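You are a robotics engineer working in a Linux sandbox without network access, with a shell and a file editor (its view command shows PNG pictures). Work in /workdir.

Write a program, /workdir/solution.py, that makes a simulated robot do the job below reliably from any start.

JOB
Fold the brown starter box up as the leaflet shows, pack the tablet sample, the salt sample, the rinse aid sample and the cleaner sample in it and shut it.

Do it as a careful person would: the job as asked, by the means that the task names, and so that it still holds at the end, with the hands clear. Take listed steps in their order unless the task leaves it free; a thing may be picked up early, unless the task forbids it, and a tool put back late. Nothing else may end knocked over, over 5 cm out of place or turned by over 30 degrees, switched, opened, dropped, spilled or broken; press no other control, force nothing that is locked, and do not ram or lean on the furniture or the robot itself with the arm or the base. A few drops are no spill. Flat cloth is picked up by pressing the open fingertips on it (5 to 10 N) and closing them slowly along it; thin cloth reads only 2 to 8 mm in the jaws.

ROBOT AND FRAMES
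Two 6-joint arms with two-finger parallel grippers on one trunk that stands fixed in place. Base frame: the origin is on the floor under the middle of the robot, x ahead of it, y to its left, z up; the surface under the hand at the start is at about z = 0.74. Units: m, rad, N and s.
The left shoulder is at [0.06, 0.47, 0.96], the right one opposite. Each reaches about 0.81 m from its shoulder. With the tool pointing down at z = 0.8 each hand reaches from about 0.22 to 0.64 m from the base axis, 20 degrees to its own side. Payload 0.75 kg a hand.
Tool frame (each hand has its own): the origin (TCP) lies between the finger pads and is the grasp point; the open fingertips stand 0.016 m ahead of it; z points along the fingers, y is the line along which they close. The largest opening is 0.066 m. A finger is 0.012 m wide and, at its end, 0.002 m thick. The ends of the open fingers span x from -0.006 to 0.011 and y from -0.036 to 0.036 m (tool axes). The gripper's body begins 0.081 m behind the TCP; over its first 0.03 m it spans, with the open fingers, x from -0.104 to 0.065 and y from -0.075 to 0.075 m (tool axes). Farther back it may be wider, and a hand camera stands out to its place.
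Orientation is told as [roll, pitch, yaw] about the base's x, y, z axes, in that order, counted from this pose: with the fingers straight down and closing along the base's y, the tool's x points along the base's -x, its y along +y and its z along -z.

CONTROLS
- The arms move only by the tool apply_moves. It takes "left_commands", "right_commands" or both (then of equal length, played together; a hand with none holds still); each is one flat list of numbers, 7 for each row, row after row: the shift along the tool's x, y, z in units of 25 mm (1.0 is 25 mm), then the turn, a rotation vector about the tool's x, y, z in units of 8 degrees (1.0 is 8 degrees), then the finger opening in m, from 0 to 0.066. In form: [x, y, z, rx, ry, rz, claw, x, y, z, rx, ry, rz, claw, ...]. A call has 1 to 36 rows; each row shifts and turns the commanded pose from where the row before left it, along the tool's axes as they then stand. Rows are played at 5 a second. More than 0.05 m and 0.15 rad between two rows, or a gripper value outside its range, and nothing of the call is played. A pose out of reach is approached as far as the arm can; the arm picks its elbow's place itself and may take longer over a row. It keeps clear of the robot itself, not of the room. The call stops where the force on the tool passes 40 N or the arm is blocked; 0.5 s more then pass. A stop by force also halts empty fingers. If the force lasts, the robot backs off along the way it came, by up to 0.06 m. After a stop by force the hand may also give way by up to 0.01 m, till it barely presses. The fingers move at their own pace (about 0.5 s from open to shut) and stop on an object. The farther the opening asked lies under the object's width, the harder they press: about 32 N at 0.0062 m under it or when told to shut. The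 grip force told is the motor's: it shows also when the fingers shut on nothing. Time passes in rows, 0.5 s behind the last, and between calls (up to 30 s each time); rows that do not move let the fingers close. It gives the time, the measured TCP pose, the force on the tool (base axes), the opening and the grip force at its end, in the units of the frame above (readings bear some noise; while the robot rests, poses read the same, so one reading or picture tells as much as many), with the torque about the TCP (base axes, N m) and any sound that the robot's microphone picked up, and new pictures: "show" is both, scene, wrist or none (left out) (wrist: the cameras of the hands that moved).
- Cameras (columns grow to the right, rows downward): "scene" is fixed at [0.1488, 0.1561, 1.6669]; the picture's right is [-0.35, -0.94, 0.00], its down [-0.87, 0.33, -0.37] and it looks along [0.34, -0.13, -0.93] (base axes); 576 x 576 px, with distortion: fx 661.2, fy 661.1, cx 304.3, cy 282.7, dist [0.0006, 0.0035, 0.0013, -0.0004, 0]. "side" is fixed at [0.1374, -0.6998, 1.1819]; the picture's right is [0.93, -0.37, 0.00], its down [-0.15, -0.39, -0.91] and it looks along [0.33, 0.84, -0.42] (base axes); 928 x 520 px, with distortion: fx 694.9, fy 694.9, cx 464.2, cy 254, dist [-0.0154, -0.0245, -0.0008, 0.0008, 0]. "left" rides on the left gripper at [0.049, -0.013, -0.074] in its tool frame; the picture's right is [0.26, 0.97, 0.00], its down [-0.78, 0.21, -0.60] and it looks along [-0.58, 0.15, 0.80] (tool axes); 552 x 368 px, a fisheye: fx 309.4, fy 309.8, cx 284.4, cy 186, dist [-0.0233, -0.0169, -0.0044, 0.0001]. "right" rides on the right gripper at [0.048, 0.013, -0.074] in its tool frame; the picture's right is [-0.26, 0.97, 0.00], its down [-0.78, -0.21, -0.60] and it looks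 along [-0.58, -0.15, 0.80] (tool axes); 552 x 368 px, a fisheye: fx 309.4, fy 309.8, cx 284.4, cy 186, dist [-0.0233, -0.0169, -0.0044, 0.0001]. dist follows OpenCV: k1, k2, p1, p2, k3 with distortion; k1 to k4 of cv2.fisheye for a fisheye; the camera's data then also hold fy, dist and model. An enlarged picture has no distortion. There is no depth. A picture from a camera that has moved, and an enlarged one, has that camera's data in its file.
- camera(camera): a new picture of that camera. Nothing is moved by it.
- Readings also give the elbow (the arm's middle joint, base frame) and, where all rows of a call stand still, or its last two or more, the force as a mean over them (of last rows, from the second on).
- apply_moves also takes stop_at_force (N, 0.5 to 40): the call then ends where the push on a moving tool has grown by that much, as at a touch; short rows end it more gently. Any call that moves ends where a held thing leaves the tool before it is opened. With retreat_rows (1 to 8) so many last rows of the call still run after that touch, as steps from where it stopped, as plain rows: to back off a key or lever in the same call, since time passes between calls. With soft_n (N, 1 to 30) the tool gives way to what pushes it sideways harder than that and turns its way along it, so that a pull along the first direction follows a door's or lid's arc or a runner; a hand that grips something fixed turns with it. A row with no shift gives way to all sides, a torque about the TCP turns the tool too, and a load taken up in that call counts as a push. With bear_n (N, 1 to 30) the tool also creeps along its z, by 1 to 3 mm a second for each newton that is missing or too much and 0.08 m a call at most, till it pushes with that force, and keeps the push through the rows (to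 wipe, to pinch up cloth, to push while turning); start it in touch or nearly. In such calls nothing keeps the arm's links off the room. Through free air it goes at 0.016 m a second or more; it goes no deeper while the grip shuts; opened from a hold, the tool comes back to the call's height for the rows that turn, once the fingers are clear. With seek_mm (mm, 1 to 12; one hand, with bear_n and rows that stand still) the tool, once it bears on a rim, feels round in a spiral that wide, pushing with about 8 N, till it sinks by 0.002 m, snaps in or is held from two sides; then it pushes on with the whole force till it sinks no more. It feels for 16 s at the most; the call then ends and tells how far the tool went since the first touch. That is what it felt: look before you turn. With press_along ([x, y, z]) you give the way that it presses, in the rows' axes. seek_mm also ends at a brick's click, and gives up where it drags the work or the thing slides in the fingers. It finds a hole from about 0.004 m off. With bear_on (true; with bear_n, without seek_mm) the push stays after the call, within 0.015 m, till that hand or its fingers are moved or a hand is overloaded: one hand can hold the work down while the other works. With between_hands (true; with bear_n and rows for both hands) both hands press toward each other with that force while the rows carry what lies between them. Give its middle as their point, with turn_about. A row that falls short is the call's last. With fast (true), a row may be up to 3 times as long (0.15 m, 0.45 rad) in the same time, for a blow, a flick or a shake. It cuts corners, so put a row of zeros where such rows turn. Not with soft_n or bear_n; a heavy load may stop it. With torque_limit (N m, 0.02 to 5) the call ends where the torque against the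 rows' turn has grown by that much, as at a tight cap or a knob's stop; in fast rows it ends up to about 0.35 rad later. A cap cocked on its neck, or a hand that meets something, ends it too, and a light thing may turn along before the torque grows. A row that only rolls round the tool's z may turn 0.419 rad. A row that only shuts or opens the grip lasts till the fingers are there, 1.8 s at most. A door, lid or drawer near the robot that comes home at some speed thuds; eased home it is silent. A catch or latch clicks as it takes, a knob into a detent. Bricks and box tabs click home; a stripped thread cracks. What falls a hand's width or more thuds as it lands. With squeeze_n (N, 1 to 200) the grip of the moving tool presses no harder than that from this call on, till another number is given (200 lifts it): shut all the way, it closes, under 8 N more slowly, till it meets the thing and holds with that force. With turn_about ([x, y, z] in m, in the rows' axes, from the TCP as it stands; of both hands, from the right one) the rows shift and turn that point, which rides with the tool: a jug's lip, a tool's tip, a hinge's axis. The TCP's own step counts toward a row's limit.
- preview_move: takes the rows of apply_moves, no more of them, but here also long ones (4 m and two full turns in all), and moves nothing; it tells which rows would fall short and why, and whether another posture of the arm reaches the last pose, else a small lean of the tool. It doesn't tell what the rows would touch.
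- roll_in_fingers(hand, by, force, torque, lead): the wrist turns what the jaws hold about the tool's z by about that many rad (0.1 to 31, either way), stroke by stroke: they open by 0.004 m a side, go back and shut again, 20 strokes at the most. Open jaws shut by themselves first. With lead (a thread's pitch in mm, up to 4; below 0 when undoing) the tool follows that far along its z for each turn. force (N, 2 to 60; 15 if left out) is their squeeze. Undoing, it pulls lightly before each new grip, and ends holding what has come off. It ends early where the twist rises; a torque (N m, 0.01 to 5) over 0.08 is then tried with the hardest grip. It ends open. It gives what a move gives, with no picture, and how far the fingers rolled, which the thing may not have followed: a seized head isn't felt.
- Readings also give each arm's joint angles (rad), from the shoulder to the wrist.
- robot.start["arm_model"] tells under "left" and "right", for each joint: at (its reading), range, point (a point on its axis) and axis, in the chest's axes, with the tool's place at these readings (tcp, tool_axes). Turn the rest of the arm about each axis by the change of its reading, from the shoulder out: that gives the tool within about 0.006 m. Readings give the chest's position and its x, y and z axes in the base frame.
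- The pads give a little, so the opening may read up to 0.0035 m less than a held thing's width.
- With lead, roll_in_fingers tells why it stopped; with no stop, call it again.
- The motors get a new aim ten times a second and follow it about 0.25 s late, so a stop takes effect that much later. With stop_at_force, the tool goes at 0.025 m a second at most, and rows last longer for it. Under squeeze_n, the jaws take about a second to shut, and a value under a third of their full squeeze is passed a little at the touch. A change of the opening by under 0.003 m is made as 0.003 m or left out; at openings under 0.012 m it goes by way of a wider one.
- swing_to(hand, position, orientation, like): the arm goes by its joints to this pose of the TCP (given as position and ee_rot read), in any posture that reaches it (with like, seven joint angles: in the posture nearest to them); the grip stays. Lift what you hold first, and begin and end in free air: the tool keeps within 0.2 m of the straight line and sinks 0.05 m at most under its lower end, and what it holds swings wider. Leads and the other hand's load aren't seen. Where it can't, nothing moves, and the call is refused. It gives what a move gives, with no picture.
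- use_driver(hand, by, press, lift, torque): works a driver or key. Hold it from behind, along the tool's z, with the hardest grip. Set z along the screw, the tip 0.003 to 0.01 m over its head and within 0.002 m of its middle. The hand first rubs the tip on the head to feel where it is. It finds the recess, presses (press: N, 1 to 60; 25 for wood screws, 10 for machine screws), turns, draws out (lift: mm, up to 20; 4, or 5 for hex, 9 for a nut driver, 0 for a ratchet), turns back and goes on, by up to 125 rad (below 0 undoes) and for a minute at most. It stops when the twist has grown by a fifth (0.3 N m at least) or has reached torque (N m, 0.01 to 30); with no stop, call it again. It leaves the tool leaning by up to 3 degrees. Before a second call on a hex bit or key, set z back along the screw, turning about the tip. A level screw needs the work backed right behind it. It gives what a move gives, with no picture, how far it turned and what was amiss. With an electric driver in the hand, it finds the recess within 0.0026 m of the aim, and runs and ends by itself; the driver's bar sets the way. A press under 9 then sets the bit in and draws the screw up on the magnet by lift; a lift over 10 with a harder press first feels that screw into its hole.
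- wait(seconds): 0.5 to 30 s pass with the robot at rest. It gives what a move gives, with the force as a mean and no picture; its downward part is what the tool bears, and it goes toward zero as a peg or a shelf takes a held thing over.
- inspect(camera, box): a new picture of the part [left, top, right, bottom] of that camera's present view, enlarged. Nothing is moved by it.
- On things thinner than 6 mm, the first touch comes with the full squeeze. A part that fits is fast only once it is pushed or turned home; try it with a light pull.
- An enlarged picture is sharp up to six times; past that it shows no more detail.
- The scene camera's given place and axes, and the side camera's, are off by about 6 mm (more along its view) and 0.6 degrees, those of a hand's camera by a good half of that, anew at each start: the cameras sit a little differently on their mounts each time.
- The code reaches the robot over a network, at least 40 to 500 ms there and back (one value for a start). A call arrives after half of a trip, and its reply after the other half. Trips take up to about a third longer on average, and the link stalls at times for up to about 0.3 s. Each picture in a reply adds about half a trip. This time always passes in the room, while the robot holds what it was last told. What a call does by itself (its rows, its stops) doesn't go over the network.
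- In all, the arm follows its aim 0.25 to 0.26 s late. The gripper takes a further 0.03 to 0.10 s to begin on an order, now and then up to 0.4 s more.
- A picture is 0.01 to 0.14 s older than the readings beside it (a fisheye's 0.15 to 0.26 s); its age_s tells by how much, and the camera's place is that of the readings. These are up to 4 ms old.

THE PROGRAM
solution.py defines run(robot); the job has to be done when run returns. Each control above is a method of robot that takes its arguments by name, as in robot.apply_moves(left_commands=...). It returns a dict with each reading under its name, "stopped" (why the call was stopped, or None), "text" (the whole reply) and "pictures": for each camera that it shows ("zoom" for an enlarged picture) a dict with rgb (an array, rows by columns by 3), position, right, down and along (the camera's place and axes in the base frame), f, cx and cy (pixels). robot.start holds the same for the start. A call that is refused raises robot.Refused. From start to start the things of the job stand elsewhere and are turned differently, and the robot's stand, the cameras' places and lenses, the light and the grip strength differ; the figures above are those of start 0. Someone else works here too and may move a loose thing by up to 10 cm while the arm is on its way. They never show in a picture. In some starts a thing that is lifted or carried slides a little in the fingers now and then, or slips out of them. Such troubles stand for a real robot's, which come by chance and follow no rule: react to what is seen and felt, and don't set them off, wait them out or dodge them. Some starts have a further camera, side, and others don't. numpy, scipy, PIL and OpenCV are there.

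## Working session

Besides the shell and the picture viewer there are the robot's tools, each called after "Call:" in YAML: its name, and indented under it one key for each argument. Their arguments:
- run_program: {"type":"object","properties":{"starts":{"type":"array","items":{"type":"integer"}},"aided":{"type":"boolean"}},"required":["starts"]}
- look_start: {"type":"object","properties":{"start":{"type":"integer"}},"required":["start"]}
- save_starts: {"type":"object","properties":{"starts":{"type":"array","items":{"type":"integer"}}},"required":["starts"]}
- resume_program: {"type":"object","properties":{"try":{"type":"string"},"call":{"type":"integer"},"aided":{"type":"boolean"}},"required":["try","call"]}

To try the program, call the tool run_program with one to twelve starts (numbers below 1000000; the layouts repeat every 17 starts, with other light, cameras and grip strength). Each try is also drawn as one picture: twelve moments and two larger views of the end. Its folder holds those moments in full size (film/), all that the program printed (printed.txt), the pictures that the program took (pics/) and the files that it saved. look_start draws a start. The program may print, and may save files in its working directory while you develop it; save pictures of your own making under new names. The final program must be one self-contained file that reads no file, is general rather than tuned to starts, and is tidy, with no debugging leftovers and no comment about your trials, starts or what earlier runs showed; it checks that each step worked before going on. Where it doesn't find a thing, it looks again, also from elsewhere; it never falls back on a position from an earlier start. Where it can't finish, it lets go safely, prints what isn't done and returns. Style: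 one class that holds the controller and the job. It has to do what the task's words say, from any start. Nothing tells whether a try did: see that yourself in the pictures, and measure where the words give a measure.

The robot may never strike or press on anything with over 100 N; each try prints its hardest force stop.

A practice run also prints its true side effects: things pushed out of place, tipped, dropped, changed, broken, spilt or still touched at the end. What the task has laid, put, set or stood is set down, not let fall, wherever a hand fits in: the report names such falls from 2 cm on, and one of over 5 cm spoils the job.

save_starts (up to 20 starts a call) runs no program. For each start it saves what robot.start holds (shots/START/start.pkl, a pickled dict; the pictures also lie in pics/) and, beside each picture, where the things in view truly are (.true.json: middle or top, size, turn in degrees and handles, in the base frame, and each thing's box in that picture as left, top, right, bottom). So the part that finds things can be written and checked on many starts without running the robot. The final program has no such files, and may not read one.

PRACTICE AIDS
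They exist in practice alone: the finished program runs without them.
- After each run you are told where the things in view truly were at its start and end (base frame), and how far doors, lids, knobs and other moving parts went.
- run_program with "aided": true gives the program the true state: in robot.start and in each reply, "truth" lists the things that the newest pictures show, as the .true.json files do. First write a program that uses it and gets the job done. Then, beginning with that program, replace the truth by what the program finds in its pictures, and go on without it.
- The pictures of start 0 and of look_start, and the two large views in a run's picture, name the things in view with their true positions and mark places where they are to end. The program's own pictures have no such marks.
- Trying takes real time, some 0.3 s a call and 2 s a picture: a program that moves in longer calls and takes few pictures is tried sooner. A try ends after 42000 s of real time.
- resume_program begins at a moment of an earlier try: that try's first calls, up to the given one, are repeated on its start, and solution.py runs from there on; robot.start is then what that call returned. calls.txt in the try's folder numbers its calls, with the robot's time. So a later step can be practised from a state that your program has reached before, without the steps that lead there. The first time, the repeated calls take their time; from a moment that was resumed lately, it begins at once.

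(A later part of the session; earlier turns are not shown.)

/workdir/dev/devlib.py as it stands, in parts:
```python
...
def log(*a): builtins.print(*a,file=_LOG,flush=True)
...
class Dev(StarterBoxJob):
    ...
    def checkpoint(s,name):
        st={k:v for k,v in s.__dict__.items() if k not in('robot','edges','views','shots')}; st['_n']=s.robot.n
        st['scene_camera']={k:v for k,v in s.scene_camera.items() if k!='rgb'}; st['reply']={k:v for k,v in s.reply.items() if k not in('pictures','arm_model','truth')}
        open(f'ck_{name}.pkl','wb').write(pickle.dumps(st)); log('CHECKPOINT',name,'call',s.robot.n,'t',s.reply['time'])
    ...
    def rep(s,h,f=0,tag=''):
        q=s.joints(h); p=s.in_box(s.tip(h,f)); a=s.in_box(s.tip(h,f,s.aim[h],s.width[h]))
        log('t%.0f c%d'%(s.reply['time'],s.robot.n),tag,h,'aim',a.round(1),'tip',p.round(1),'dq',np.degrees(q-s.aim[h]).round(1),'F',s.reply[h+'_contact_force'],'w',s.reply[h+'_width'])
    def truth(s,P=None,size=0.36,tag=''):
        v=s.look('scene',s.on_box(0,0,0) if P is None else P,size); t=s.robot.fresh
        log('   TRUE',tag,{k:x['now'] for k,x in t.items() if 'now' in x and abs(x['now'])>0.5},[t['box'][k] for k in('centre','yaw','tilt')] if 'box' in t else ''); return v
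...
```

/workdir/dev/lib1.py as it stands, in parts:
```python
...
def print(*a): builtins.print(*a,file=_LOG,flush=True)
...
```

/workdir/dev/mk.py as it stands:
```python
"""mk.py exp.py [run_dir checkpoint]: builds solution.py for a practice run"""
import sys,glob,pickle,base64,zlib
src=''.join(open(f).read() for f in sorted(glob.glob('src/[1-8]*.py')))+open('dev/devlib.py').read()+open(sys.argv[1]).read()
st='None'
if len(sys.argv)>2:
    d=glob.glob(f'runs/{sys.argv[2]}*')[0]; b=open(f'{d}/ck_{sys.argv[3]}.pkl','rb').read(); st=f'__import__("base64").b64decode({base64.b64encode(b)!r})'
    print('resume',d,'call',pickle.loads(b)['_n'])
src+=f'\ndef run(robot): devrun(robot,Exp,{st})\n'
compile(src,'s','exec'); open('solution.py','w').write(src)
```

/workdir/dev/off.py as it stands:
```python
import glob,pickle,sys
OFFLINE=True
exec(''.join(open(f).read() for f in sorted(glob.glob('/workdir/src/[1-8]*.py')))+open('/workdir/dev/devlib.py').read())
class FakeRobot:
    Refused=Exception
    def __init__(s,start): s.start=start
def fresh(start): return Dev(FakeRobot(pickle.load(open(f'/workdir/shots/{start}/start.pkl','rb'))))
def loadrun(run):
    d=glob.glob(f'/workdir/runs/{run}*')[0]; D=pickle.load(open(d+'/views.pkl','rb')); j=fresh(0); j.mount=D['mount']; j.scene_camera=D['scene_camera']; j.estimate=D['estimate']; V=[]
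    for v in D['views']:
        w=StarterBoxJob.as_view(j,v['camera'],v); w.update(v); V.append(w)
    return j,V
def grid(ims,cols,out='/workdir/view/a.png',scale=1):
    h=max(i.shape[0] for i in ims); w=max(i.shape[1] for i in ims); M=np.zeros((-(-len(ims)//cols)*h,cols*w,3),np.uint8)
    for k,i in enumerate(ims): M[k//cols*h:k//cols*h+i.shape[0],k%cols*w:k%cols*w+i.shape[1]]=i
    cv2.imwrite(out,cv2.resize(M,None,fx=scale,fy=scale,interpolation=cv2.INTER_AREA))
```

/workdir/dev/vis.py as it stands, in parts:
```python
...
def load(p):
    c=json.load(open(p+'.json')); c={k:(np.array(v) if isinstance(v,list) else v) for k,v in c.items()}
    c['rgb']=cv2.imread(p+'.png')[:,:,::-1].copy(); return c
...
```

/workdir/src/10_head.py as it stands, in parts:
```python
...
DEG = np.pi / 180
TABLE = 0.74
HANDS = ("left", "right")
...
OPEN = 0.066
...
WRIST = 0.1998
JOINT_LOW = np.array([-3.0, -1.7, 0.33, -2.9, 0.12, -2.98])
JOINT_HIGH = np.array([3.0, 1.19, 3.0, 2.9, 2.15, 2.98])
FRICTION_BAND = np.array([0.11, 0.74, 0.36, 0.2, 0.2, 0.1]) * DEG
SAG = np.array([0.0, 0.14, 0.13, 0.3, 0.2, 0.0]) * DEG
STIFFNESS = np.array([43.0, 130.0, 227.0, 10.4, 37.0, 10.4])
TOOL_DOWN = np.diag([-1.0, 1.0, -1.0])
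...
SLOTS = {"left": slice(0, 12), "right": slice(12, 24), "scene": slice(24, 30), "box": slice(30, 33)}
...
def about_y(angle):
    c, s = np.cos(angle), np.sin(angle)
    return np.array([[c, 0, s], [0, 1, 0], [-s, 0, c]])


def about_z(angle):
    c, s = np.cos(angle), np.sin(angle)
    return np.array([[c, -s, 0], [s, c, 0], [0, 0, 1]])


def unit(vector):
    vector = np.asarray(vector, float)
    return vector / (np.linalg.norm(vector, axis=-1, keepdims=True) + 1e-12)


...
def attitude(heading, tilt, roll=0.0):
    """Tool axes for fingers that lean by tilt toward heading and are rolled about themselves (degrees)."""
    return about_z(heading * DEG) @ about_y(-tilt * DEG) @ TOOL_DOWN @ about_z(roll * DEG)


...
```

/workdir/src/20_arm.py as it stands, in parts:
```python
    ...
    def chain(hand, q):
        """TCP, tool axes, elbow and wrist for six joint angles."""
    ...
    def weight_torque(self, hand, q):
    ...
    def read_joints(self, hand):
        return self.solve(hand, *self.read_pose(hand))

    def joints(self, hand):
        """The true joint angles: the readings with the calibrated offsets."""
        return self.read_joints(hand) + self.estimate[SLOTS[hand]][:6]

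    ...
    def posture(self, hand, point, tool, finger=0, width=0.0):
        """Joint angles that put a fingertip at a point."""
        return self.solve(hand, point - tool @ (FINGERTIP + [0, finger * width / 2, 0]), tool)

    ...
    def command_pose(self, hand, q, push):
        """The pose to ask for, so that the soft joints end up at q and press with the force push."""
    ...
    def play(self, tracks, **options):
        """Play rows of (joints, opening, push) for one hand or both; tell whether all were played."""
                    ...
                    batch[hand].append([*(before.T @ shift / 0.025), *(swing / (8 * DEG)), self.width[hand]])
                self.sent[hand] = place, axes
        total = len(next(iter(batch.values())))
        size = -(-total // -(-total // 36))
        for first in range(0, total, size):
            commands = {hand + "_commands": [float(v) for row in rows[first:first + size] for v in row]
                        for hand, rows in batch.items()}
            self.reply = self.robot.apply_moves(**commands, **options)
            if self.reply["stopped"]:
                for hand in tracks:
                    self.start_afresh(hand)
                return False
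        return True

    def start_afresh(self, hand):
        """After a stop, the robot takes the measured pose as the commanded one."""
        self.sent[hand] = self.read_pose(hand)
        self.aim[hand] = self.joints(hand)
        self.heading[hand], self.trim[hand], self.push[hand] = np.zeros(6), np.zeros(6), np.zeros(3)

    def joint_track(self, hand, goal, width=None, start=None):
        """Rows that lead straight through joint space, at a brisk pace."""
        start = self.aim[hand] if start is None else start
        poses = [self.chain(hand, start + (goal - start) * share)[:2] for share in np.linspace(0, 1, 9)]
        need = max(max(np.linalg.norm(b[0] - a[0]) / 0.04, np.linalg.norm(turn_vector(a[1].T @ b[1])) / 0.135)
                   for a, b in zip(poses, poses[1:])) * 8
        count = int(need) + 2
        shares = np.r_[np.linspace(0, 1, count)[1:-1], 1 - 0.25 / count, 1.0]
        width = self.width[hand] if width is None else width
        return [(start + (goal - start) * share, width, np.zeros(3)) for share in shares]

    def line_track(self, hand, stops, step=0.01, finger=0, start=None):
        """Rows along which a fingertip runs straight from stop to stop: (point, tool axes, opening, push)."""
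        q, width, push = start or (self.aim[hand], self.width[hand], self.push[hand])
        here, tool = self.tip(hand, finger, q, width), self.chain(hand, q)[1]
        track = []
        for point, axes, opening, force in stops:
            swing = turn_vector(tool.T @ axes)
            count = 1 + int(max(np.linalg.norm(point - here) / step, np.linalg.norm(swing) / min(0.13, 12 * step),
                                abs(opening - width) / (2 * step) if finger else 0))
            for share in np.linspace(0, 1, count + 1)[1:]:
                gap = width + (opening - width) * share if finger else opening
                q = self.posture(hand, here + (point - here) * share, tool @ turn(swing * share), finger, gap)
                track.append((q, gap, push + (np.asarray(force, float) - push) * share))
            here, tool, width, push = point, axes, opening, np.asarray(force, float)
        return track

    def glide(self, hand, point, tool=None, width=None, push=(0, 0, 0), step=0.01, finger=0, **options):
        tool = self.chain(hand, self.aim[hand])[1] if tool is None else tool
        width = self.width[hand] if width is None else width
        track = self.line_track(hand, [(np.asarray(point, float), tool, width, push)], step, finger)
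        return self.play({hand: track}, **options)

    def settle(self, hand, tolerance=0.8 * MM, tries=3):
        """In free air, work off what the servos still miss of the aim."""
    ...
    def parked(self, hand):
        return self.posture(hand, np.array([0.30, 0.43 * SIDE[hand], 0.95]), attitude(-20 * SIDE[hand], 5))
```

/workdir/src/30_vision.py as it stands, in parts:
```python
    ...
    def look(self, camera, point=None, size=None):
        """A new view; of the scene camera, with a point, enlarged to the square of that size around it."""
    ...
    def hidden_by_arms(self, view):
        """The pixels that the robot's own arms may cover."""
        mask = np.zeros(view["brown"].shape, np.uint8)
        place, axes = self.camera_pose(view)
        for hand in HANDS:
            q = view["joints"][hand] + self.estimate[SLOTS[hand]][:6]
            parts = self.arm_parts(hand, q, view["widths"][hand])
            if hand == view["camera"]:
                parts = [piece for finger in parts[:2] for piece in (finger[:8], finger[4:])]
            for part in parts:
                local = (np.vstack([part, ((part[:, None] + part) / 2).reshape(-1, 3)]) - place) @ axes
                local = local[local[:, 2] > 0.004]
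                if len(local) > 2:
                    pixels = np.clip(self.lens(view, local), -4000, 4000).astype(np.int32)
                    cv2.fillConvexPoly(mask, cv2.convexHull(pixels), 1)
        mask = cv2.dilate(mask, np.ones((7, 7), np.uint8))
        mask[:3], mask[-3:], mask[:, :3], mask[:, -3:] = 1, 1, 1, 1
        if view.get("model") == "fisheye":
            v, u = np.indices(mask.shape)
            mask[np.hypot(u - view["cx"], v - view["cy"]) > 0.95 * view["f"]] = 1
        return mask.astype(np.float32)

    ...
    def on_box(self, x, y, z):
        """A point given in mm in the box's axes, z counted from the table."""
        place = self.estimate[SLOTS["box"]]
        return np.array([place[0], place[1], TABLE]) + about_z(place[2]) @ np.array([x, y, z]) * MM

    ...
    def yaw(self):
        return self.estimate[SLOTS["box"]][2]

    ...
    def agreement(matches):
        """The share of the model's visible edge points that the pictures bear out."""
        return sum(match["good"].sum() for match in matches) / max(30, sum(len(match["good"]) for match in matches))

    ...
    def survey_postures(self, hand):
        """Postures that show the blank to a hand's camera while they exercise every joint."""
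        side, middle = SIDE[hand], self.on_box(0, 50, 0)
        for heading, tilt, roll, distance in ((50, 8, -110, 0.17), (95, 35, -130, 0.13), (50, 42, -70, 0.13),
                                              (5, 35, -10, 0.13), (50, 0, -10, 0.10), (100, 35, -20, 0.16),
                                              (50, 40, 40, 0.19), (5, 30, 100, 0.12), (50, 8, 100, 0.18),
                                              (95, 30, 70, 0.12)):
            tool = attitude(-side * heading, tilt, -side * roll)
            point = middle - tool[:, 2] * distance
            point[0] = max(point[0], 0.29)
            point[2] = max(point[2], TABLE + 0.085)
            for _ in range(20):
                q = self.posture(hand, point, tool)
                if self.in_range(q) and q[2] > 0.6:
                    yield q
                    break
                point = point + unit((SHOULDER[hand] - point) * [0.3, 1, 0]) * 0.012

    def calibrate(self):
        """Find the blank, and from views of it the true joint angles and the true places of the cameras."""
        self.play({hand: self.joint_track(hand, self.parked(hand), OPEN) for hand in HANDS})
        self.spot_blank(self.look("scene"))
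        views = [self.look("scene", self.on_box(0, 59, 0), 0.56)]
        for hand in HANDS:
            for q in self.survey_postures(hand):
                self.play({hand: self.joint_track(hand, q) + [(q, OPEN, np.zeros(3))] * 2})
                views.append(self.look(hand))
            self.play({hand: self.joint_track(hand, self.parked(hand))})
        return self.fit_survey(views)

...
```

Call:
run_program:
  starts: [3,7,12]

```text
start 3: the program ran to its end; ended at 362 s after 293 calls; force stops 0; side effects: none; picture: runs/008_start3/film.png
truly, at the start (base frame, m): brown starter box middle [0.395, -0.025, 0.741], turned 179.0 degrees; tablet sample middle [0.606, -0.083, 0.749], turned 175.0 degrees; brown starter box inside top [0.395, -0.026, 0.743], turned 179.0 degrees; salt sample middle [0.604, 0.042, 0.749], turned -166.0 degrees; rinse aid sample middle [0.677, -0.167, 0.749], turned -104.0 degrees; cleaner sample middle [0.595, -0.258, 0.749], turned 136.0 degrees; brown starter box front wall middle [0.396, 0.07, 0.741], turned to -0.0 degrees (shut 90.0, open 0.0); brown starter box wall top middle [0.396, 0.096, 0.741], turned to -0.0 degrees (shut 90.0, open 0.0); brown starter box right front ear middle [0.282, 0.074, 0.741], turned to -0.0 degrees (shut 90.0, open 0.0); brown starter box lid middle [0.392, -0.208, 0.741], turned to -0.0 degrees (shut 90.0, open 0.0); brown starter box inner wall middle [0.397, 0.121, 0.741], turned to 0.0 degrees (shut 90.0, open 0.0); brown starter box right side middle [0.28, -0.023, 0.741], turned to 0.0 degrees (shut 90.0, open 0.0); brown starter box lid flap middle [0.391, -0.292, 0.741], turned to 0.0 degrees (shut 90.0, open 0.0); brown starter box right lid wing middle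 [0.288, -0.209, 0.741], turned to 0.0 degrees (shut 90.0, open 0.0); brown starter box back wall middle [0.393, -0.119, 0.741], turned to -0.0 degrees (shut 90.0, open 0.0); brass hose adapter middle [0.358, 0.212, 0.759], turned -90.0 degrees
truly, at the end (base frame, m): brown starter box middle [0.395, -0.025, 0.741], turned 179.0 degrees; tablet sample middle [0.606, -0.083, 0.749], turned 175.0 degrees; brown starter box inside top [0.395, -0.026, 0.743], turned 179.0 degrees; salt sample middle [0.604, 0.042, 0.749], turned -166.0 degrees; rinse aid sample middle [0.677, -0.167, 0.749], turned -104.0 degrees; cleaner sample middle [0.595, -0.258, 0.749], turned 136.0 degrees; green flow restrictor middle [0.353, 0.33, 0.746], turned -90.0 degrees; inlet valve body middle [0.452, 0.44, 0.765], turned -90.0 degrees; yellow strainer middle [0.348, 0.275, 0.75], turned -90.0 degrees; brown starter box lid flap middle [0.391, -0.292, 0.741], turned to 0.0 degrees (shut 90.0, open 0.0); bamboo tray middle [0.423, -0.563, 0.751], turned -90.0 degrees; orange coil middle [0.446, 0.311, 0.755], turned -95.0 degrees; steel plunger middle [0.433, 0.588, 0.765], turned -90.0 degrees; brass hose adapter middle [0.358, 0.212, 0.759], turned -90.0 degrees; plunger block middle [0.433, 0.61, 0.748], turned -90.0 degrees; brown starter box right lid wing middle [0.288, -0.209, 0.741], turned to 0.0 degrees (shut 90.0, open 0.0)
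truly, parts that move: brown starter box front wall turns from 90 (shut) to 0 (open) degrees: -0 at the start, -0 to -0 on the way, -0 at the end; brown starter box wall top turns from 90 (shut) to 0 (open) degrees: -0 at the start, -0 to -0 on the way, -0 at the end; brown starter box right front ear turns from 90 (shut) to 0 (open) degrees: -0 at the start, -0 to -0 on the way, -0 at the end; brown starter box lid turns from 90 (shut) to 0 (open) degrees: -0 at the start, -0 to -0 on the way, -0 at the end; brown starter box inner wall turns from 90 (shut) to 0 (open) degrees: 0 at the start, 0 to 0 on the way, 0 at the end; brown starter box right side turns from 90 (shut) to 0 (open) degrees: 0 at the start, 0 to 0 on the way, 0 at the end; brown starter box lid flap turns from 90 (shut) to 0 (open) degrees: 0 at the start, 0 to 0 on the way, 0 at the end; brown starter box right lid wing turns from 90 (shut) to 0 (open) degrees: 0 at the start, 0 to 0 on the way, 0 at the end

start 7: the program ran to its end; ended at 371 s after 293 calls; force stops 0; side effects: none; picture: runs/008_start7/film.png
truly, at the start (base frame, m): brown starter box middle [0.379, -0.05, 0.741], turned 162.0 degrees; tablet sample middle [0.583, 0.183, 0.749], turned 42.0 degrees; brown starter box inside top [0.379, -0.051, 0.743], turned 162.0 degrees; salt sample middle [0.56, -0.197, 0.749], turned 115.0 degrees; rinse aid sample middle [0.572, 0.077, 0.749], turned 102.0 degrees; cleaner sample middle [0.648, -0.222, 0.749], turned -134.0 degrees; brown starter box left lid wing middle [0.421, -0.258, 0.741], turned to 0.0 degrees (shut 90.0, open 0.0); brown starter box lid middle [0.323, -0.224, 0.741], turned to 0.0 degrees (shut 90.0, open 0.0); brown starter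 box left back ear middle [0.459, -0.174, 0.741], turned to 0.0 degrees (shut 90.0, open 0.0); brown starter box back wall middle [0.35, -0.139, 0.741], turned to -0.0 degrees (shut 90.0, open 0.0); brown starter box right front ear middle [0.3, 0.077, 0.741], turned to -0.0 degrees (shut 90.0, open 0.0); brown starter box wall top middle [0.416, 0.065, 0.741], turned to -0.0 degrees (shut 90.0, open 0.0); brown starter box inner wall middle [0.424, 0.089, 0.741], turned to 0.0 degrees (shut 90.0, open 0.0); brown starter box front wall middle [0.408, 0.04, 0.741], turned to -0.0 degrees (shut 90.0, open 0.0); brown starter box lid flap middle [0.298, -0.305, 0.741], turned to 0.0 degrees (shut 90.0, open 0.0); brown starter box right side middle [0.271, -0.015, 0.741], turned to 0.0 degrees (shut 90.0, open 0.0)
truly, at the end (base frame, m): brown starter box middle [0.379, -0.05, 0.741], turned 162.0 degrees; tablet sample middle [0.583, 0.183, 0.749], turned 42.0 degrees; brown starter box inside top [0.379, -0.051, 0.743], turned 162.0 degrees; salt sample middle [0.56, -0.197, 0.749], turned 115.0 degrees; rinse aid sample middle [0.572, 0.077, 0.749], turned 102.0 degrees; cleaner sample middle [0.648, -0.222, 0.749], turned -134.0 degrees; green flow restrictor middle [0.353, 0.38, 0.746], turned -90.0 degrees; yellow strainer middle [0.348, 0.325, 0.75], turned -90.0 degrees; brown starter box lid flap middle [0.298, -0.305, 0.741], turned to 0.0 degrees (shut 90.0, open 0.0); bamboo tray middle [0.423, -0.513, 0.751], turned -90.0 degrees; orange coil middle [0.446, 0.361, 0.755], turned -95.0 degrees; inlet valve body middle [0.452, 0.49, 0.765], turned -90.0 degrees; brass hose adapter middle [0.358, 0.262, 0.759], turned -90.0 degrees; blue coil middle [0.446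, 0.279, 0.755], turned -83.0 degrees; brown starter box lid middle [0.323, -0.224, 0.741], turned to 0.0 degrees (shut 90.0, open 0.0); brown starter box left lid wing middle [0.421, -0.258, 0.741], turned to 0.0 degrees (shut 90.0, open 0.0)
truly, parts that move: brown starter box left lid wing turns from 90 (shut) to 0 (open) degrees: 0 at the start, 0 to 0 on the way, 0 at the end; brown starter box lid turns from 90 (shut) to 0 (open) degrees: 0 at the start, 0 to 0 on the way, 0 at the end; brown starter box left back ear turns from 90 (shut) to 0 (open) degrees: 0 at the start, 0 to 0 on the way, 0 at the end; brown starter box back wall turns from 90 (shut) to 0 (open) degrees: -0 at the start, -0 to -0 on the way, -0 at the end; brown starter box right front ear turns from 90 (shut) to 0 (open) degrees: -0 at the start, -0 to -0 on the way, -0 at the end; brown starter box wall top turns from 90 (shut) to 0 (open) degrees: -0 at the start, -0 to -0 on the way, -0 at the end; brown starter box inner wall turns from 90 (shut) to 0 (open) degrees: 0 at the start, 0 to 0 on the way, 0 at the end; brown starter box front wall turns from 90 (shut) to 0 (open) degrees: -0 at the start, -0 to -0 on the way, -0 at the end

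start 12: the program ran to its end; ended at 390 s after 293 calls; force stops 0; side effects: none; picture: runs/008_start12/film.png
truly, at the start (base frame, m): brown starter box middle [0.428, 0.08, 0.741], turned 171.0 degrees; tablet sample middle [0.618, 0.274, 0.749], turned -47.0 degrees; brown starter box inside top [0.428, 0.078, 0.743], turned 171.0 degrees; salt sample middle [0.638, 0.182, 0.749], turned 92.0 degrees; rinse aid sample middle [0.638, -0.112, 0.749], turned 176.0 degrees; cleaner sample middle [0.628, 0.062, 0.749], turned -57.0 degrees; brown starter box right lid wing middle [0.296, -0.088, 0.741], turned to 0.0 degrees (shut 90.0, open 0.0); brown starter box lid middle [0.4, -0.101, 0.741], turned to -0.0 degrees (shut 90.0, open 0.0); brown starter box right back ear middle [0.301, 0.005, 0.741], turned to 0.0 degrees (shut 90.0, open 0.0); brown starter box back wall middle [0.413, -0.013, 0.741], turned to -0.0 degrees (shut 90.0, open 0.0); brown starter box lid flap middle [0.387, -0.185, 0.741], turned to 0.0 degrees (shut 90.0, open 0.0); brown starter box left lid wing middle [0.502, -0.12, 0.741], turned to 0.0 degrees (shut 90.0, open 0.0); brown starter box right front ear middle [0.33, 0.193, 0.741], turned to -0.0 degrees (shut 90.0, open 0.0); brass hose adapter middle [0.358, 0.362, 0.759], turned -90.0 degrees; brown starter box right side middle [0.315, 0.098, 0.741], turned to 0.0 degrees (shut 90.0, open 0.0); brown starter box left back ear middle [0.526, -0.03, 0.741], turned to 0.0 degrees (shut 90.0, open 0.0)
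truly, at the end (base frame, m): brown starter box middle [0.428, 0.08, 0.741], turned 171.0 degrees; tablet sample middle [0.618, 0.274, 0.749], turned -47.0 degrees; brown starter box inside top [0.428, 0.078, 0.743], turned 171.0 degrees; salt sample middle [0.638, 0.182, 0.749], turned 92.0 degrees; rinse aid sample middle [0.638, -0.112, 0.749], turned 176.0 degrees; cleaner sample middle [0.628, 0.062, 0.749], turned -57.0 degrees; yellow strainer middle [0.348, 0.425, 0.75], turned -90.0 degrees; brass hose adapter middle [0.358, 0.362, 0.759], turned -90.0 degrees; green flow restrictor middle [0.353, 0.48, 0.746], turned -90.0 degrees; bamboo tray middle [0.423, -0.413, 0.751], turned -90.0 degrees; orange coil middle [0.446, 0.461, 0.755], turned -95.0 degrees; blue coil middle [0.446, 0.379, 0.755], turned -83.0 degrees; inlet valve body middle [0.452, 0.59, 0.765], turned -90.0 degrees; black yoke middle [0.533, 0.42, 0.75], turned -86.0 degrees; brown starter box right front ear middle [0.33, 0.193, 0.741], turned to -0.0 degrees (shut 90.0, open 0.0); brown starter box inner wall middle [0.45, 0.224, 0.741], turned to 0.0 degrees (shut 90.0, open 0.0)
truly, parts that move: brown starter box right lid wing turns from 90 (shut) to 0 (open) degrees: 0 at the start, 0 to 0 on the way, 0 at the end; brown starter box lid turns from 90 (shut) to 0 (open) degrees: -0 at the start, -0 to -0 on the way, -0 at the end; brown starter box right back ear turns from 90 (shut) to 0 (open) degrees: 0 at the start, 0 to 0 on the way, 0 at the end; brown starter box back wall turns from 90 (shut) to 0 (open) degrees: -0 at the start, -0 to -0 on the way, -0 at the end; brown starter box lid flap turns from 90 (shut) to 0 (open) degrees: 0 at the start, 0 to 0 on the way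, 0 at the end; brown starter box left lid wing turns from 90 (shut) to 0 (open) degrees: 0 at the start, 0 to 0 on the way, 0 at the end; brown starter box right front ear turns from 90 (shut) to 0 (open) degrees: -0 at the start, -0 to -0 on the way, -0 at the end; brown starter box right side turns from 90 (shut) to 0 (open) degrees: 0 at the start, 0 to 0 on the way, 0 at the end
```

```bash
cd /workdir; cat runs/008_start3/log.txt | cut -c1-300 | head -70
```

```text
time: 3.8
left_position: [0.3008, 0.4291, 0.9632]
left_ee_rot: [-0.002, -0.068, -0.349]
left_contact_force: [9.1, -1.2, 2.3]
left_wrist_torque: [0.15, 0.32, -0.01]
left_width: 0.066
left_grip_force: 0.0
left_joint angles: [0.155, -0.368, 0.0, 2.274, 0.017, 1.168, -0.201]
left_elbow: [0.0079, 0.478, 1.261]
right_position: [0.3876, -0.2218, 1.0016]
right_ee_rot: [-0.011, 0.012, 0.003]
right_contact_force: [-2.9, -2.7, -1.4]
right_wrist_torque: [0.17, -0.18, 0.0]
right_width: 0.066
right_grip_force: 0.2
right_joint angles: [0.648, 0.197, 0.0, 1.513, 0.0, 1.449, 0.642]
right_elbow: [0.153, -0.399, 1.243]
chest position: [-0.0001, -0.0001, 0.96]
chest axes: [[1.0, 0.0, 0.0], [0.0, 1.0, 0.0], [0.0, 0.0, 1.0]]
time: 5.4
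left_position: [0.3004, 0.4296, 0.9633]
left_ee_rot: [-0.002, -0.07, -0.349]
left_contact_force: [8.1, -2.3, 1.7]
left_wrist_torque: [0.14, 0.17, -0.01]
left_width: 0.066
left_grip_force: 0.0
left_joint angles: [0.154, -0.372, 0.0, 2.278, 0.017, 1.168, -0.204]
left_elbow: [0.0069, 0.4779, 1.2609]
right_position: [0.3007, -0.4296, 0.9628]
right_ee_rot: [0.005, -0.066, 0.349]
right_contact_force: [8.9, 1.4, 2.5]
right_wrist_torque: [-0.11, 0.26, 0.01]
right_width: 0.066
right_grip_force: 0.0
right_joint angles: [0.152, -0.367, 0.0, 2.274, 0.019, 1.171, -0.206]
right_elbow: [0.0091, -0.478, 1.261]
chest position: [-0.0001, -0.0001, 0.96]
chest axes: [[1.0, -0.0001, 0.0], [0.0001, 1.0, 0.0], [0.0, 0.0, 1.0]]
swing [-32.  37. -19.  -4. -38. -96.] 2.0 s
swing [ -2.  11. -20.  10.  -2.  38.] 1.3 s
swing [-12.  20. -49.  -3.  56. -10.] 1.8 s
swing [ 11.  -8.  11.  -0.  -1. 141.] 2.6 s
swing [ -7.  -9.  19. -19. -36. -35.] 1.4 s
swing [ 15. -11.   7.  13.  26.  46.] 1.4 s
swing [-10.   7. -19.   3.  16.  -3.] 1.1 s
swing [ 12. -31.  57. -60. -29.   2.] 3.8 s
swing [-24.  22. -48.  60.  -0. -23.] 3.1 s
swing [ 41.  45. -34.  16. -20. -21.] 1.7 s
swing [ -9. -13.  24.  39.  -9.  15.] 1.5 s
swing [ 14.  -6.  -6. -76.   7.  29.] 2.3 s
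swing [ -2.  31. -58.  19.  25.  25.] 1.9 s
swing [-16.  -8.  13.  23.  -4. -32.] 1.2 s
swing [ 27.  -6.   9. -59. -13.  96.] 2.0 s
swing [ -5. -16.  20.  19.  -7. -80.] 1.8 s
swing [-26.   3. -15.  30.  29. -76.] 1.8 s
swing [ 24.  19. -40. -21.  22.  55.] 1.6 s
```

```bash
cd /workdir; cat > /tmp/t.py <<'E'
exec(open('/workdir/dev/off.py').read())
j=fresh(3)
for st in (3,7,12):
  D=pickle.load(open(f'/workdir/runs/008_start{st}/servo.pkl','rb'))
  for h in HANDS:
    d=[x for x in D if x['h']==h]; hd=np.zeros(6); prev=d[0]['q']; X=[];Y=[];W=[];tags=[]; drift=[]
    for a,b in zip(d,d[1:]):
        step=b['cmd']-a['cmd']; hd=np.where(np.abs(step)>2*FRICTION_BAND,np.sign(step),np.where(np.abs(step)<1e-6,hd,np.where(np.sign(step)==hd,hd,0)))
        X.append(hd); Y.append(np.degrees(b['q']-b['cmd'])); W.append(j.weight_torque(h,b['cmd'])); tags.append(b['tag'])
        if b['tag']=='wait': drift.append(np.degrees(b['q']-a['q']))
    X,Y,W,tags=map(np.array,(X,Y,W,tags))
    print(st,h,'drift rms',np.std(drift,0),'max',np.abs(drift).max(0))
    for k in range(6):
        m=(X[:,k]!=0)&(tags=='wait'); A=np.c_[-X[m,k],np.ones(m.sum()),W[m,k]]; c=np.linalg.lstsq(A,Y[m,k],rcond=None)[0]; print('   j',k,'band,const,sag',c,'res',np.std(Y[m,k]-A@c).round(2),'W',W[m,k].mean().round(2),W[m,k].std().round(2),'meanbias',(c[1]+c[2]*W[m,k].mean()).round(2))
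D=pickle.load(open(f'/workdir/runs/008_start3/servo.pkl','rb')); d=[x for x in D if x['h']=='left']
for a,b in list(zip(d,d[1:]))[:36]: print(b['tag'],np.degrees(b['cmd']-a['cmd']).round(1),np.degrees(b['q']-b['cmd']).round(2))
E
python3 /tmp/t.py
```

```text
3 left drift rms [0.02 0.06 0.11 0.13 0.11 0.17] max [0.08 0.21 0.49 0.71 0.51 0.94]
   j 0 band,const,sag [ 0.06 -0.02  0.  ] res 0.09 W 0.0 0.0 meanbias -0.02
   j 1 band,const,sag [0.8  0.21 0.12] res 0.16 W 7.89 1.34 meanbias 1.12
   j 2 band,const,sag [ 0.36 -0.16  0.19] res 0.19 W 3.34 0.35 meanbias 0.47
   j 3 band,const,sag [ 0.08  0.21 -1.57] res 0.19 W 0.09 0.1 meanbias 0.07
   j 4 band,const,sag [ 0.2  -0.11  0.77] res 0.17 W 0.18 0.18 meanbias 0.03
   j 5 band,const,sag [ 0.17 -0.04 10.4 ] res 0.2 W 0.0 0.02 meanbias -0.03
3 right drift rms [0.03 0.06 0.1  0.08 0.09 0.09] max [0.14 0.17 0.3  0.42 0.23 0.35]
   j 0 band,const,sag [ 0.09 -0.    0.  ] res 0.09 W 0.0 0.0 meanbias -0.0
   j 1 band,const,sag [0.82 0.41 0.1 ] res 0.15 W 7.62 1.31 meanbias 1.14
   j 2 band,const,sag [0.41 0.27 0.03] res 0.16 W 3.34 0.32 meanbias 0.36
   j 3 band,const,sag [0.12 0.02 1.21] res 0.21 W -0.04 0.14 meanbias -0.03
   j 4 band,const,sag [ 0.19 -0.02  0.73] res 0.13 W 0.19 0.1 meanbias 0.12
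   j 5 band,const,sag [ 0.22  0.05 -1.69] res 0.27 W 0.01 0.02 meanbias 0.03
7 left drift rms [0.03 0.06 0.13 0.12 0.12 0.12] max [0.12 0.22 0.48 0.33 0.53 0.34]
   j 0 band,const,sag [0.06 0.02 0.  ] res 0.09 W 0.0 0.0 meanbias 0.02
   j 1 band,const,sag [0.82 0.05 0.13] res 0.17 W 7.89 1.34 meanbias 1.12
   j 2 band,const,sag [ 0.37  0.57 -0.05] res 0.24 W 3.34 0.35 meanbias 0.41
   j 3 band,const,sag [ 0.08 -0.1   0.53] res 0.21 W 0.09 0.1 meanbias -0.05
   j 4 band,const,sag [0.16 0.05 0.52] res 0.15 W 0.18 0.18 meanbias 0.14
   j 5 band,const,sag [0.09 0.04 5.37] res 0.22 W 0.0 0.02 meanbias 0.04
7 right drift rms [0.02 0.07 0.11 0.1  0.09 0.11] max [0.07 0.24 0.38 0.39 0.35 0.35]
   j 0 band,const,sag [ 0.09 -0.04  0.  ] res 0.13 W 0.0 0.0 meanbias -0.04
   j 1 band,const,sag [0.73 0.78 0.05] res 0.16 W 7.62 1.31 meanbias 1.14
   j 2 band,const,sag [ 0.3  -0.89  0.38] res 0.28 W 3.34 0.32 meanbias 0.38
   j 3 band,const,sag [0.16 0.06 0.37] res 0.31 W -0.04 0.14 meanbias 0.04
   j 4 band,const,sag [ 0.19 -0.05  0.65] res 0.23 W 0.19 0.1 meanbias 0.08
   j 5 band,const,sag [ 0.2  -0.07 -0.58] res 0.38 W 0.01 0.02 meanbias -0.07
12 left drift rms [0.02 0.07 0.11 0.14 0.1  0.15] max [0.07 0.15 0.25 0.66 0.23 0.54]
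   j 0 band,const,sag [ 0.12 -0.05  0.  ] res 0.09 W 0.0 0.0 meanbias -0.05
   j 1 band,const,sag [0.81 0.16 0.12] res 0.15 W 7.89 1.34 meanbias 1.1
   j 2 band,const,sag [0.33 0.02 0.15] res 0.15 W 3.34 0.35 meanbias 0.51
   j 3 band,const,sag [0.15 0.12 0.15] res 0.21 W 0.09 0.1 meanbias 0.14
   j 4 band,const,sag [ 0.15 -0.21  1.18] res 0.14 W 0.18 0.18 meanbias 0.0
   j 5 band,const,sag [ 0.15 -0.11  0.75] res 0.2 W 0.0 0.02 meanbias -0.11
12 right drift rms [0.03 0.07 0.12 0.1  0.09 0.11] max [0.08 0.16 0.28 0.32 0.22 0.32]
   j 0 band,const,sag [0.07 0.   0.  ] res 0.09 W 0.0 0.0 meanbias 0.0
   j 1 band,const,sag [0.81 0.48 0.08] res 0.13 W 7.62 1.31 meanbias 1.11
   j 2 band,const,sag [ 0.42 -0.45  0.28] res 0.15 W 3.34 0.32 meanbias 0.49
   j 3 band,const,sag [ 0.12 -0.    0.41] res 0.16 W -0.04 0.14 meanbias -0.02
   j 4 band,const,sag [ 0.15 -0.05  0.06] res 0.15 W 0.19 0.1 meanbias -0.04
   j 5 band,const,sag [0.15 0.   0.88] res 0.18 W 0.01 0.02 meanbias 0.01
swing [ 46.5 -53.7  72.7  -1.1 -24.9  66.6] [-0.22  0.96 -0.13  0.13  0.28 -0.27]
swing [-31.9  37.  -19.   -4.3 -37.6 -95.9] [-0.03  0.13  1.02  0.47  0.06 -0.14]
wait [0. 0. 0. 0. 0. 0.] [-0.07  0.31  0.69  0.61  0.15 -0.41]
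glide [ 0.   3.6  1.6 -1.1 -5.1  1.2] [-0.01  0.24 -0.2   0.77  0.57 -0.87]
wait [0. 0. 0. 0. 0. 0.] [-0.04  0.27 -0.08  0.77  0.43 -0.89]
glide [-0.   0.5  0.2 -0.2 -0.7  0.2] [-0.03  0.23 -0.1   0.77  0.37 -0.89]
wait [0. 0. 0. 0. 0. 0.] [ 0.02  0.27 -0.13  0.49  0.49 -0.64]
glide [ 1.4  1.6 -2.8 -1.1  1.3  2.3] [-0.3   0.22  0.68  0.65  0.05 -0.8 ]
wait [0. 0. 0. 0. 0. 0.] [-0.31  0.26  0.61  0.66  0.08 -0.82]
glide [ 1.8 -1.3  2.3 -2.  -0.7  3.5] [-0.24  1.55  0.01  0.59  0.26 -0.62]
wait [0. 0. 0. 0. 0. 0.] [-0.26  1.52  0.09  0.69  0.19 -0.84]
glide [ 0.  -2.5 -0.9  1.1  3.3 -1.3] [-0.23  1.6   0.73  0.28  0.02 -0.32]
wait [0. 0. 0. 0. 0. 0.] [-0.22  1.58  0.64  0.3   0.14 -0.33]
glide [-3.2 -0.3  0.5  2.8 -0.5 -5.4] [ 0.03  1.54  0.17  0.24  0.43 -0.25]
wait [0. 0. 0. 0. 0. 0.] [ 0.01  1.48  0.21  0.32  0.39 -0.25]
glide [ 0.   1.2  0.5 -0.4 -1.7  0.4] [ 0.02  0.23  0.04  0.59  0.47 -0.56]
wait [0. 0. 0. 0. 0. 0.] [ 0.05  0.25  0.09  0.43  0.42 -0.41]
swing [ -1.8  11.  -20.   10.2  -1.9  38. ] [ 0.13  0.28  0.94  0.06  0.44 -0.69]
wait [0. 0. 0. 0. 0. 0.] [ 0.09  0.29  0.9   0.31  0.35 -0.55]
glide [ 0.   3.1  1.2  0.9 -4.3 -0.9] [ 0.11  0.51 -0.15  0.03  0.41 -0.13]
wait [0. 0. 0. 0. 0. 0.] [ 0.12  0.5   0.12  0.08  0.15 -0.19]
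glide [-0.   0.4  0.1  0.1 -0.6 -0.2] [ 0.07  0.44  0.03  0.13  0.3  -0.27]
wait [0. 0. 0. 0. 0. 0.] [ 0.07  0.49 -0.05  0.14  0.49 -0.33]
glide [ 1.3  1.7 -3.2 -2.5  1.4  3.4] [-0.05  0.3   0.95  0.1  -0.18 -0.21]
wait [0. 0. 0. 0. 0. 0.] [-0.03  0.34  0.81 -0.07 -0.   -0.12]
glide [ 1.4 -1.5  2.8 -2.5 -1.3  3.5] [-0.07  1.86  0.01  0.14  0.28 -0.31]
wait [0. 0. 0. 0. 0. 0.] [-0.09  1.82  0.07  0.27  0.25 -0.51]
glide [ 0.  -2.2 -0.7 -0.   2.8  0. ] [-0.06  2.12  0.75  0.13 -0.18 -0.36]
wait [0. 0. 0. 0. 0. 0.] [-0.09  2.11  0.64  0.18 -0.05 -0.43]
glide [-2.7 -0.2  0.4  4.3 -0.1 -6.2] [ 0.14  1.96  0.33 -0.05 -0.04 -0.02]
wait [0. 0. 0. 0. 0. 0.] [ 0.15  1.93  0.32 -0.09  0.    0.03]
glide [-0.   1.1  0.4  0.3 -1.4 -0.3] [ 0.12  0.83  0.09  0.14  0.46 -0.27]
wait [0. 0. 0. 0. 0. 0.] [ 0.1   0.83  0.14  0.18  0.41 -0.32]
swing [-11.9  19.5 -48.8  -3.4  55.7  -9.7] [-0.1   0.27  1.21  0.22 -0.45  0.18]
wait [0. 0. 0. 0. 0. 0.] [-0.1   0.32  1.12  0.22 -0.41  0.18]
glide [-0.   1.3  3.2  0.  -4.6 -0.1] [-0.08  0.15  0.52  0.19 -0.1   0.13]
```

```bash
cd /workdir; python3 - <<'E'
p='src/20_arm.py'; s=open(p).read()
a=s.index("    def start_afresh"); b=s.index("    def line_track")
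s=s[:a]+'''    def start_afresh(self, hand):
        """After a stop, the robot holds the hand where it has got to."""
        q = self.read_joints(hand)
        self.sent[hand] = self.chain(hand, q - SAG * self.weight_torque(hand, q))[:2]
        self.aim[hand] = self.joints(hand)
        self.heading[hand], self.trim[hand], self.push[hand] = np.zeros(6), np.zeros(6), np.zeros(3)

    def swing(self, hand, q):
        """Go to a posture straight through joint space."""
        self.trim[hand] = np.zeros(6)
        place, axes = self.command_pose(hand, q, np.zeros(3))
        angles = Rotation.from_matrix(axes @ TOOL_DOWN).as_euler("xyz")
        self.reply = self.robot.swing_to(hand=hand, position=place.tolist(), orientation=angles.tolist(),
                                         like=np.insert(q, 2, 0.0).tolist())
        self.sent[hand] = place, axes

    def set_width(self, hand, width, **options):
        if width != self.width[hand]:
            self.play({hand: [(self.aim[hand], width, self.push[hand])]}, **options)

'''+s[b:]
s=s.replace('''            if self.reply["stopped"]:
                for hand in tracks:''','''            if self.reply["stopped"] or "out of reach" in self.reply["text"]:
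                for hand in tracks:''')
open(p,'w').write(s)
p='src/10_head.py'; s=open(p).read()
s=s.replace("JOINT_LOW = np.array([-3.0, -1.7, 0.33, -2.9, 0.12, -2.98])","JOINT_LOW = np.array([-2.0, -1.2, 0.42, -1.9, 0.2, -2.9])")
s=s.replace("JOINT_HIGH = np.array([3.0, 1.19, 3.0, 2.9, 2.15, 2.98])","JOINT_HIGH = np.array([2.0, 1.17, 2.7, 1.9, 2.05, 2.9])")
s=s.replace("FRICTION_BAND = np.array([0.11, 0.74, 0.36, 0.2, 0.2, 0.1])","FRICTION_BAND = np.array([0.09, 0.78, 0.36, 0.14, 0.18, 0.14])")
s=s.replace("SAG = np.array([0.0, 0.14, 0.13, 0.3, 0.2, 0.0])","SAG = np.array([0.0, 0.144, 0.13, 0.4, 0.4, 0.0])")
open(p,'w').write(s)
p='src/30_vision.py'; s=open(p).read()
s=s.replace('''        self.play({hand: self.joint_track(hand, self.parked(hand), OPEN) for hand in HANDS})
''','''        for hand in HANDS:
            self.swing(hand, self.parked(hand))
''')
s=s.replace('''                self.play({hand: self.joint_track(hand, q) + [(q, OPEN, np.zeros(3))] * 2})
                views.append(self.look(hand))
            self.play({hand: self.joint_track(hand, self.parked(hand))})''','''                self.swing(hand, q)
                self.reply = self.robot.wait(seconds=0.5)
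                views.append(self.look(hand))
            self.swing(hand, self.parked(hand))''')
s=s.replace("point[2] = max(point[2], TABLE + 0.085)","point[2] = max(point[2], TABLE + 0.11)")
open(p,'w').write(s)
E
cat >> dev/devlib.py <<'E'
def pinch_axes(inward,tilt,lean,flip):
    """closing line along inward; fingers point inward by tilt, and along the hinge by lean"""
    n=unit(inward); down=np.array([0,0,-1.0]); t=tilt*DEG
    z=down*np.cos(t)+n*np.sin(t); y=(n*np.cos(t)-down*np.sin(t))*flip
    return np.stack([np.cross(y,z),y,z],1)@about_y(-lean*DEG)
E
cat > exp/e3.py <<'E'
class Exp(Dev):
    def main(s):
        m=s.calibrate()
        log('agree',s.agreement(m),'t',s.reply['time'])
        for h in HANDS:
            e=s.estimate[SLOTS[h]]; log(h,np.degrees(e[:6]),e[6:9]*1e3,np.degrees(e[9:]))
        e=s.estimate[SLOTS['box']]; log('box',e[:2]*1e3,np.degrees(e[2]))
        log([ (x['view']['camera'][0],int(x['good'].sum()),len(x['good'])) for x in m[:21]])
        s.checkpoint('cal')
        # holder
        R=attitude(70,35,0); s.swing('right',s.posture('right',s.on_box(-10,25,50),R)); s.glide('right',s.on_box(-10,25,14)); s.settle('right'); s.rep('right')
        s.glide('right',s.on_box(-10,25,5),push=(0,0,-3),step=0.003); s.glide('right',s.on_box(-10,25,5),push=(0,0,-10)); s.rep('right')
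        n=about_z(s.yaw())@[1,0,0]
        for flip in (1,-1):
            R=pinch_axes(n,10,35,flip)
            if R[1,2]<0: break
        f=-flip; w=0.05; h='left'
        log(np.degrees(s.posture(h,s.on_box(-145,-10,0),R,f,w)))
        s.set_width(h,w); s.swing(h,s.posture(h,s.on_box(-145,-10,50),R,f,w)); s.glide(h,s.on_box(-145,-10,10),finger=f); s.settle(h); s.rep(h,f)
        s.glide(h,s.on_box(-145,-10,2),finger=f,step=0.003,push=(0,0,-2)); s.rep(h,f); s.checkpoint('down')
        for x in (-140,-137,-135,-133,-131):
            s.glide(h,s.on_box(x,-10,2),finger=f,step=0.002,push=(0,0,-1)); s.rep(h,f)
        s.look('left'); s.truth()
        for th in (5,10,15,20,30,45,60,75,90,105,120):
            t=th*DEG; x=-91.5-45*np.cos(t)-1.5*np.sin(t)+max(0,5-th/15); z=2+45*np.sin(t)-min(th/10,5)
            s.glide(h,s.on_box(x,-10,z),finger=f,step=0.002); s.rep(h,f,'th%d'%th)
            if th in(10,20,45,90,120): s.look('left'); s.truth(s.on_box(-100,0,0),0.2)
        s.glide(h,s.on_box(-110,-10,75),finger=f,step=0.004); s.truth(s.on_box(-100,0,0),0.2)
        s.robot.wait(seconds=10); s.truth(s.on_box(-100,0,0),0.2)
E
python3 dev/mk.py exp/e3.py
```

```text
(no output)
```

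Call:
run_program:
  starts: [3]
  aided: true

```text
start 3: the program ran to its end; ended at 94 s after 67 calls; force stops 0; side effects: starter box is still touched; picture: runs/009_start3/film.png
truly, at the start (base frame, m): brown starter box middle [0.395, -0.025, 0.741], turned 179.0 degrees; tablet sample middle [0.606, -0.083, 0.749], turned 175.0 degrees; brown starter box inside top [0.395, -0.026, 0.743], turned 179.0 degrees; salt sample middle [0.604, 0.042, 0.749], turned -166.0 degrees; rinse aid sample middle [0.677, -0.167, 0.749], turned -104.0 degrees; cleaner sample middle [0.595, -0.258, 0.749], turned 136.0 degrees; brown starter box front wall middle [0.396, 0.07, 0.741], turned to -0.0 degrees (shut 90.0, open 0.0); brown starter box wall top middle [0.396, 0.096, 0.741], turned to -0.0 degrees (shut 90.0, open 0.0); brown starter box right front ear middle [0.282, 0.074, 0.741], turned to -0.0 degrees (shut 90.0, open 0.0); brown starter box lid middle [0.392, -0.208, 0.741], turned to -0.0 degrees (shut 90.0, open 0.0); brown starter box inner wall middle [0.397, 0.121, 0.741], turned to 0.0 degrees (shut 90.0, open 0.0); brown starter box right side middle [0.28, -0.023, 0.741], turned to 0.0 degrees (shut 90.0, open 0.0); brown starter box lid flap middle [0.391, -0.292, 0.741], turned to 0.0 degrees (shut 90.0, open 0.0); brown starter box right lid wing middle [0.288, -0.209, 0.741], turned to 0.0 degrees (shut 90.0, open 0.0); brown starter box back wall middle [0.393, -0.119, 0.741], turned to -0.0 degrees (shut 90.0, open 0.0); brass hose adapter middle [0.358, 0.212, 0.759], turned -90.0 degrees
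truly, at the end (base frame, m): brown starter box middle [0.396, -0.022, 0.741], turned 179.0 degrees; tablet sample middle [0.606, -0.083, 0.749], turned 175.0 degrees; brown starter box inside top [0.396, -0.024, 0.743], turned 179.0 degrees; salt sample middle [0.604, 0.042, 0.749], turned -166.0 degrees; rinse aid sample middle [0.677, -0.167, 0.749], turned -104.0 degrees; cleaner sample middle [0.595, -0.258, 0.749], turned 136.0 degrees; brown starter box back wall middle [0.395, -0.117, 0.742], turned to 0.0 degrees (shut 90.0, open 0.0); brown starter box left side middle [0.511, -0.024, 0.742], turned to 0.0 degrees (shut 90.0, open 0.0); brown starter box left back ear middle [0.509, -0.118, 0.742], turned to 0.0 degrees (shut 90.0, open 0.0); brown starter box right side middle [0.282, -0.021, 0.742], turned to 0.0 degrees (shut 90.0, open 0.0); brown starter box front wall middle [0.398, 0.072, 0.742], turned to 0.0 degrees (shut 90.0, open 0.0); brown starter box right back ear middle [0.281, -0.114, 0.742], turned to 0.0 degrees (shut 90.0, open 0.0); brown starter box lid middle [0.394, -0.206, 0.742], turned to -0.0 degrees (shut 90.0, open 0.0); brown starter box wall top middle [0.398, 0.098, 0.742], turned to -0.0 degrees (shut 90.0, open 0.0); brown starter box left front ear middle [0.512, 0.073, 0.742], turned to 0.0 degrees (shut 90.0, open 0.0); brown starter box right front ear middle [0.284, 0.076, 0.742], turned to 0.0 degrees (shut 90.0, open 0.0)
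truly, parts that move: brown starter box front wall turns from 90 (shut) to 0 (open) degrees: -0 at the start, -0 to -0 on the way, 0 at the end; brown starter box wall top turns from 90 (shut) to 0 (open) degrees: -0 at the start, -0 to -0 on the way, -0 at the end; brown starter box right front ear turns from 90 (shut) to 0 (open) degrees: -0 at the start, -0 to -0 on the way, 0 at the end; brown starter box lid turns from 90 (shut) to 0 (open) degrees: -0 at the start, -0 to -0 on the way, -0 at the end; brown starter box inner wall turns from 90 (shut) to 0 (open) degrees: 0 at the start, 0 to 0 on the way, 0 at the end; brown starter box right side turns from 90 (shut) to 0 (open) degrees: 0 at the start, 0 to 0 on the way, 0 at the end; brown starter box lid flap turns from 90 (shut) to 0 (open) degrees: 0 at the start, 0 to 0 on the way, 0 at the end; brown starter box right lid wing turns from 90 (shut) to 0 (open) degrees: 0 at the start, 0 to 0 on the way, 0 at the end
EXC
```

```bash
cd /workdir; cat runs/009_start3/log.txt | cut -c1-300; ls runs/009_start3/pics/*.png | tail -16
```

```text
agree 0.7654867256637168 t 81.6
left [-0.06 -1.17  1.28 -0.53 -0.5  -3.23] [-7.8   5.3   0.81] [-0.26 -0.05 -0.1 ]
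right [ 1.18  0.23 -0.03 -1.97 -1.15 -2.06] [ 2.42 -2.29  0.7 ] [ 0.34  0.17 -0.07]
box [392.55 -23.4 ] -179.8856023001725
[('s', 339, 342), ('l', 71, 172), ('l', 84, 145), ('l', 126, 188), ('l', 87, 166), ('l', 69, 166), ('l', 36, 187), ('l', 68, 170), ('l', 82, 82), ('l', 53, 148), ('l', 73, 113), ('r', 155, 155), ('r', 134, 150), ('r', 174, 188), ('r', 155, 169), ('r', 195, 212), ('r', 130, 136), ('r', 170, 176), ('r
CHECKPOINT cal call 60 t 81.6
t90 c63  right aim [-10.  25.  14.] tip [-10.7  25.1  13.8] dq [ 0.1  0.   0.   0.1 -0.4 -0.4] F [0.2, 1.0, 3.7] w 0.066
t92 c65  right aim [-10.  25.   5.] tip [-11.1  24.7   5.3] dq [-0.   0.1 -0.4 -1.6  0.1  1.7] F [-10.8, -10.7, 28.1] w 0.066
[-36.75  79.44  17.47 -35.14  70.99  58.15]
Traceback (most recent call last):
  File "solution.py", line 746, in devrun
    try: d.main()
         ~~~~~~^^
  File "solution.py", line 773, in main
    s.set_width(h,w); s.swing(h,s.posture(h,s.on_box(-145,-10,50),R,f,w)); s.glide(h,s.on_box(-145,-10,10),finger=f); s.settle(h); s.rep(h,f)
                      ~~~~~~~^^^^^^^^^^^^^^^^^^^^^^^^^^^^^^^^^^^^^^^^^^^^
  File "solution.py", line 281, in swing
    self.reply = self.robot.swing_to(hand=hand, position=place.tolist(), orientation=angles.tolist(),
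                 ~~~~~~~~~~~~~~~~~~~^^^^^^^^^^^^^^^^^^^^^^^^^^^^^^^^^^^^^^^^^^^^^^^^^^^^^^^^^^^^^^^^^
  File "solution.py", line 691, in f
    r=getattr(s.r,k)(**a); s.n+=1
Refused: it found no way there; nothing moved

runs/009_start3/pics/014_left.png
runs/009_start3/pics/018_left.png
runs/009_start3/pics/021_left.png
runs/009_start3/pics/025_left.png
runs/009_start3/pics/029_left.png
runs/009_start3/pics/032_left.png
runs/009_start3/pics/036_left.png
runs/009_start3/pics/039_left.png
runs/009_start3/pics/044_right.png
runs/009_start3/pics/048_right.png
runs/009_start3/pics/051_right.png
runs/009_start3/pics/055_right.png
runs/009_start3/pics/058_right.png
runs/009_start3/pics/062_right.png
runs/009_start3/pics/066_right.png
runs/009_start3/pics/069_right.png
```

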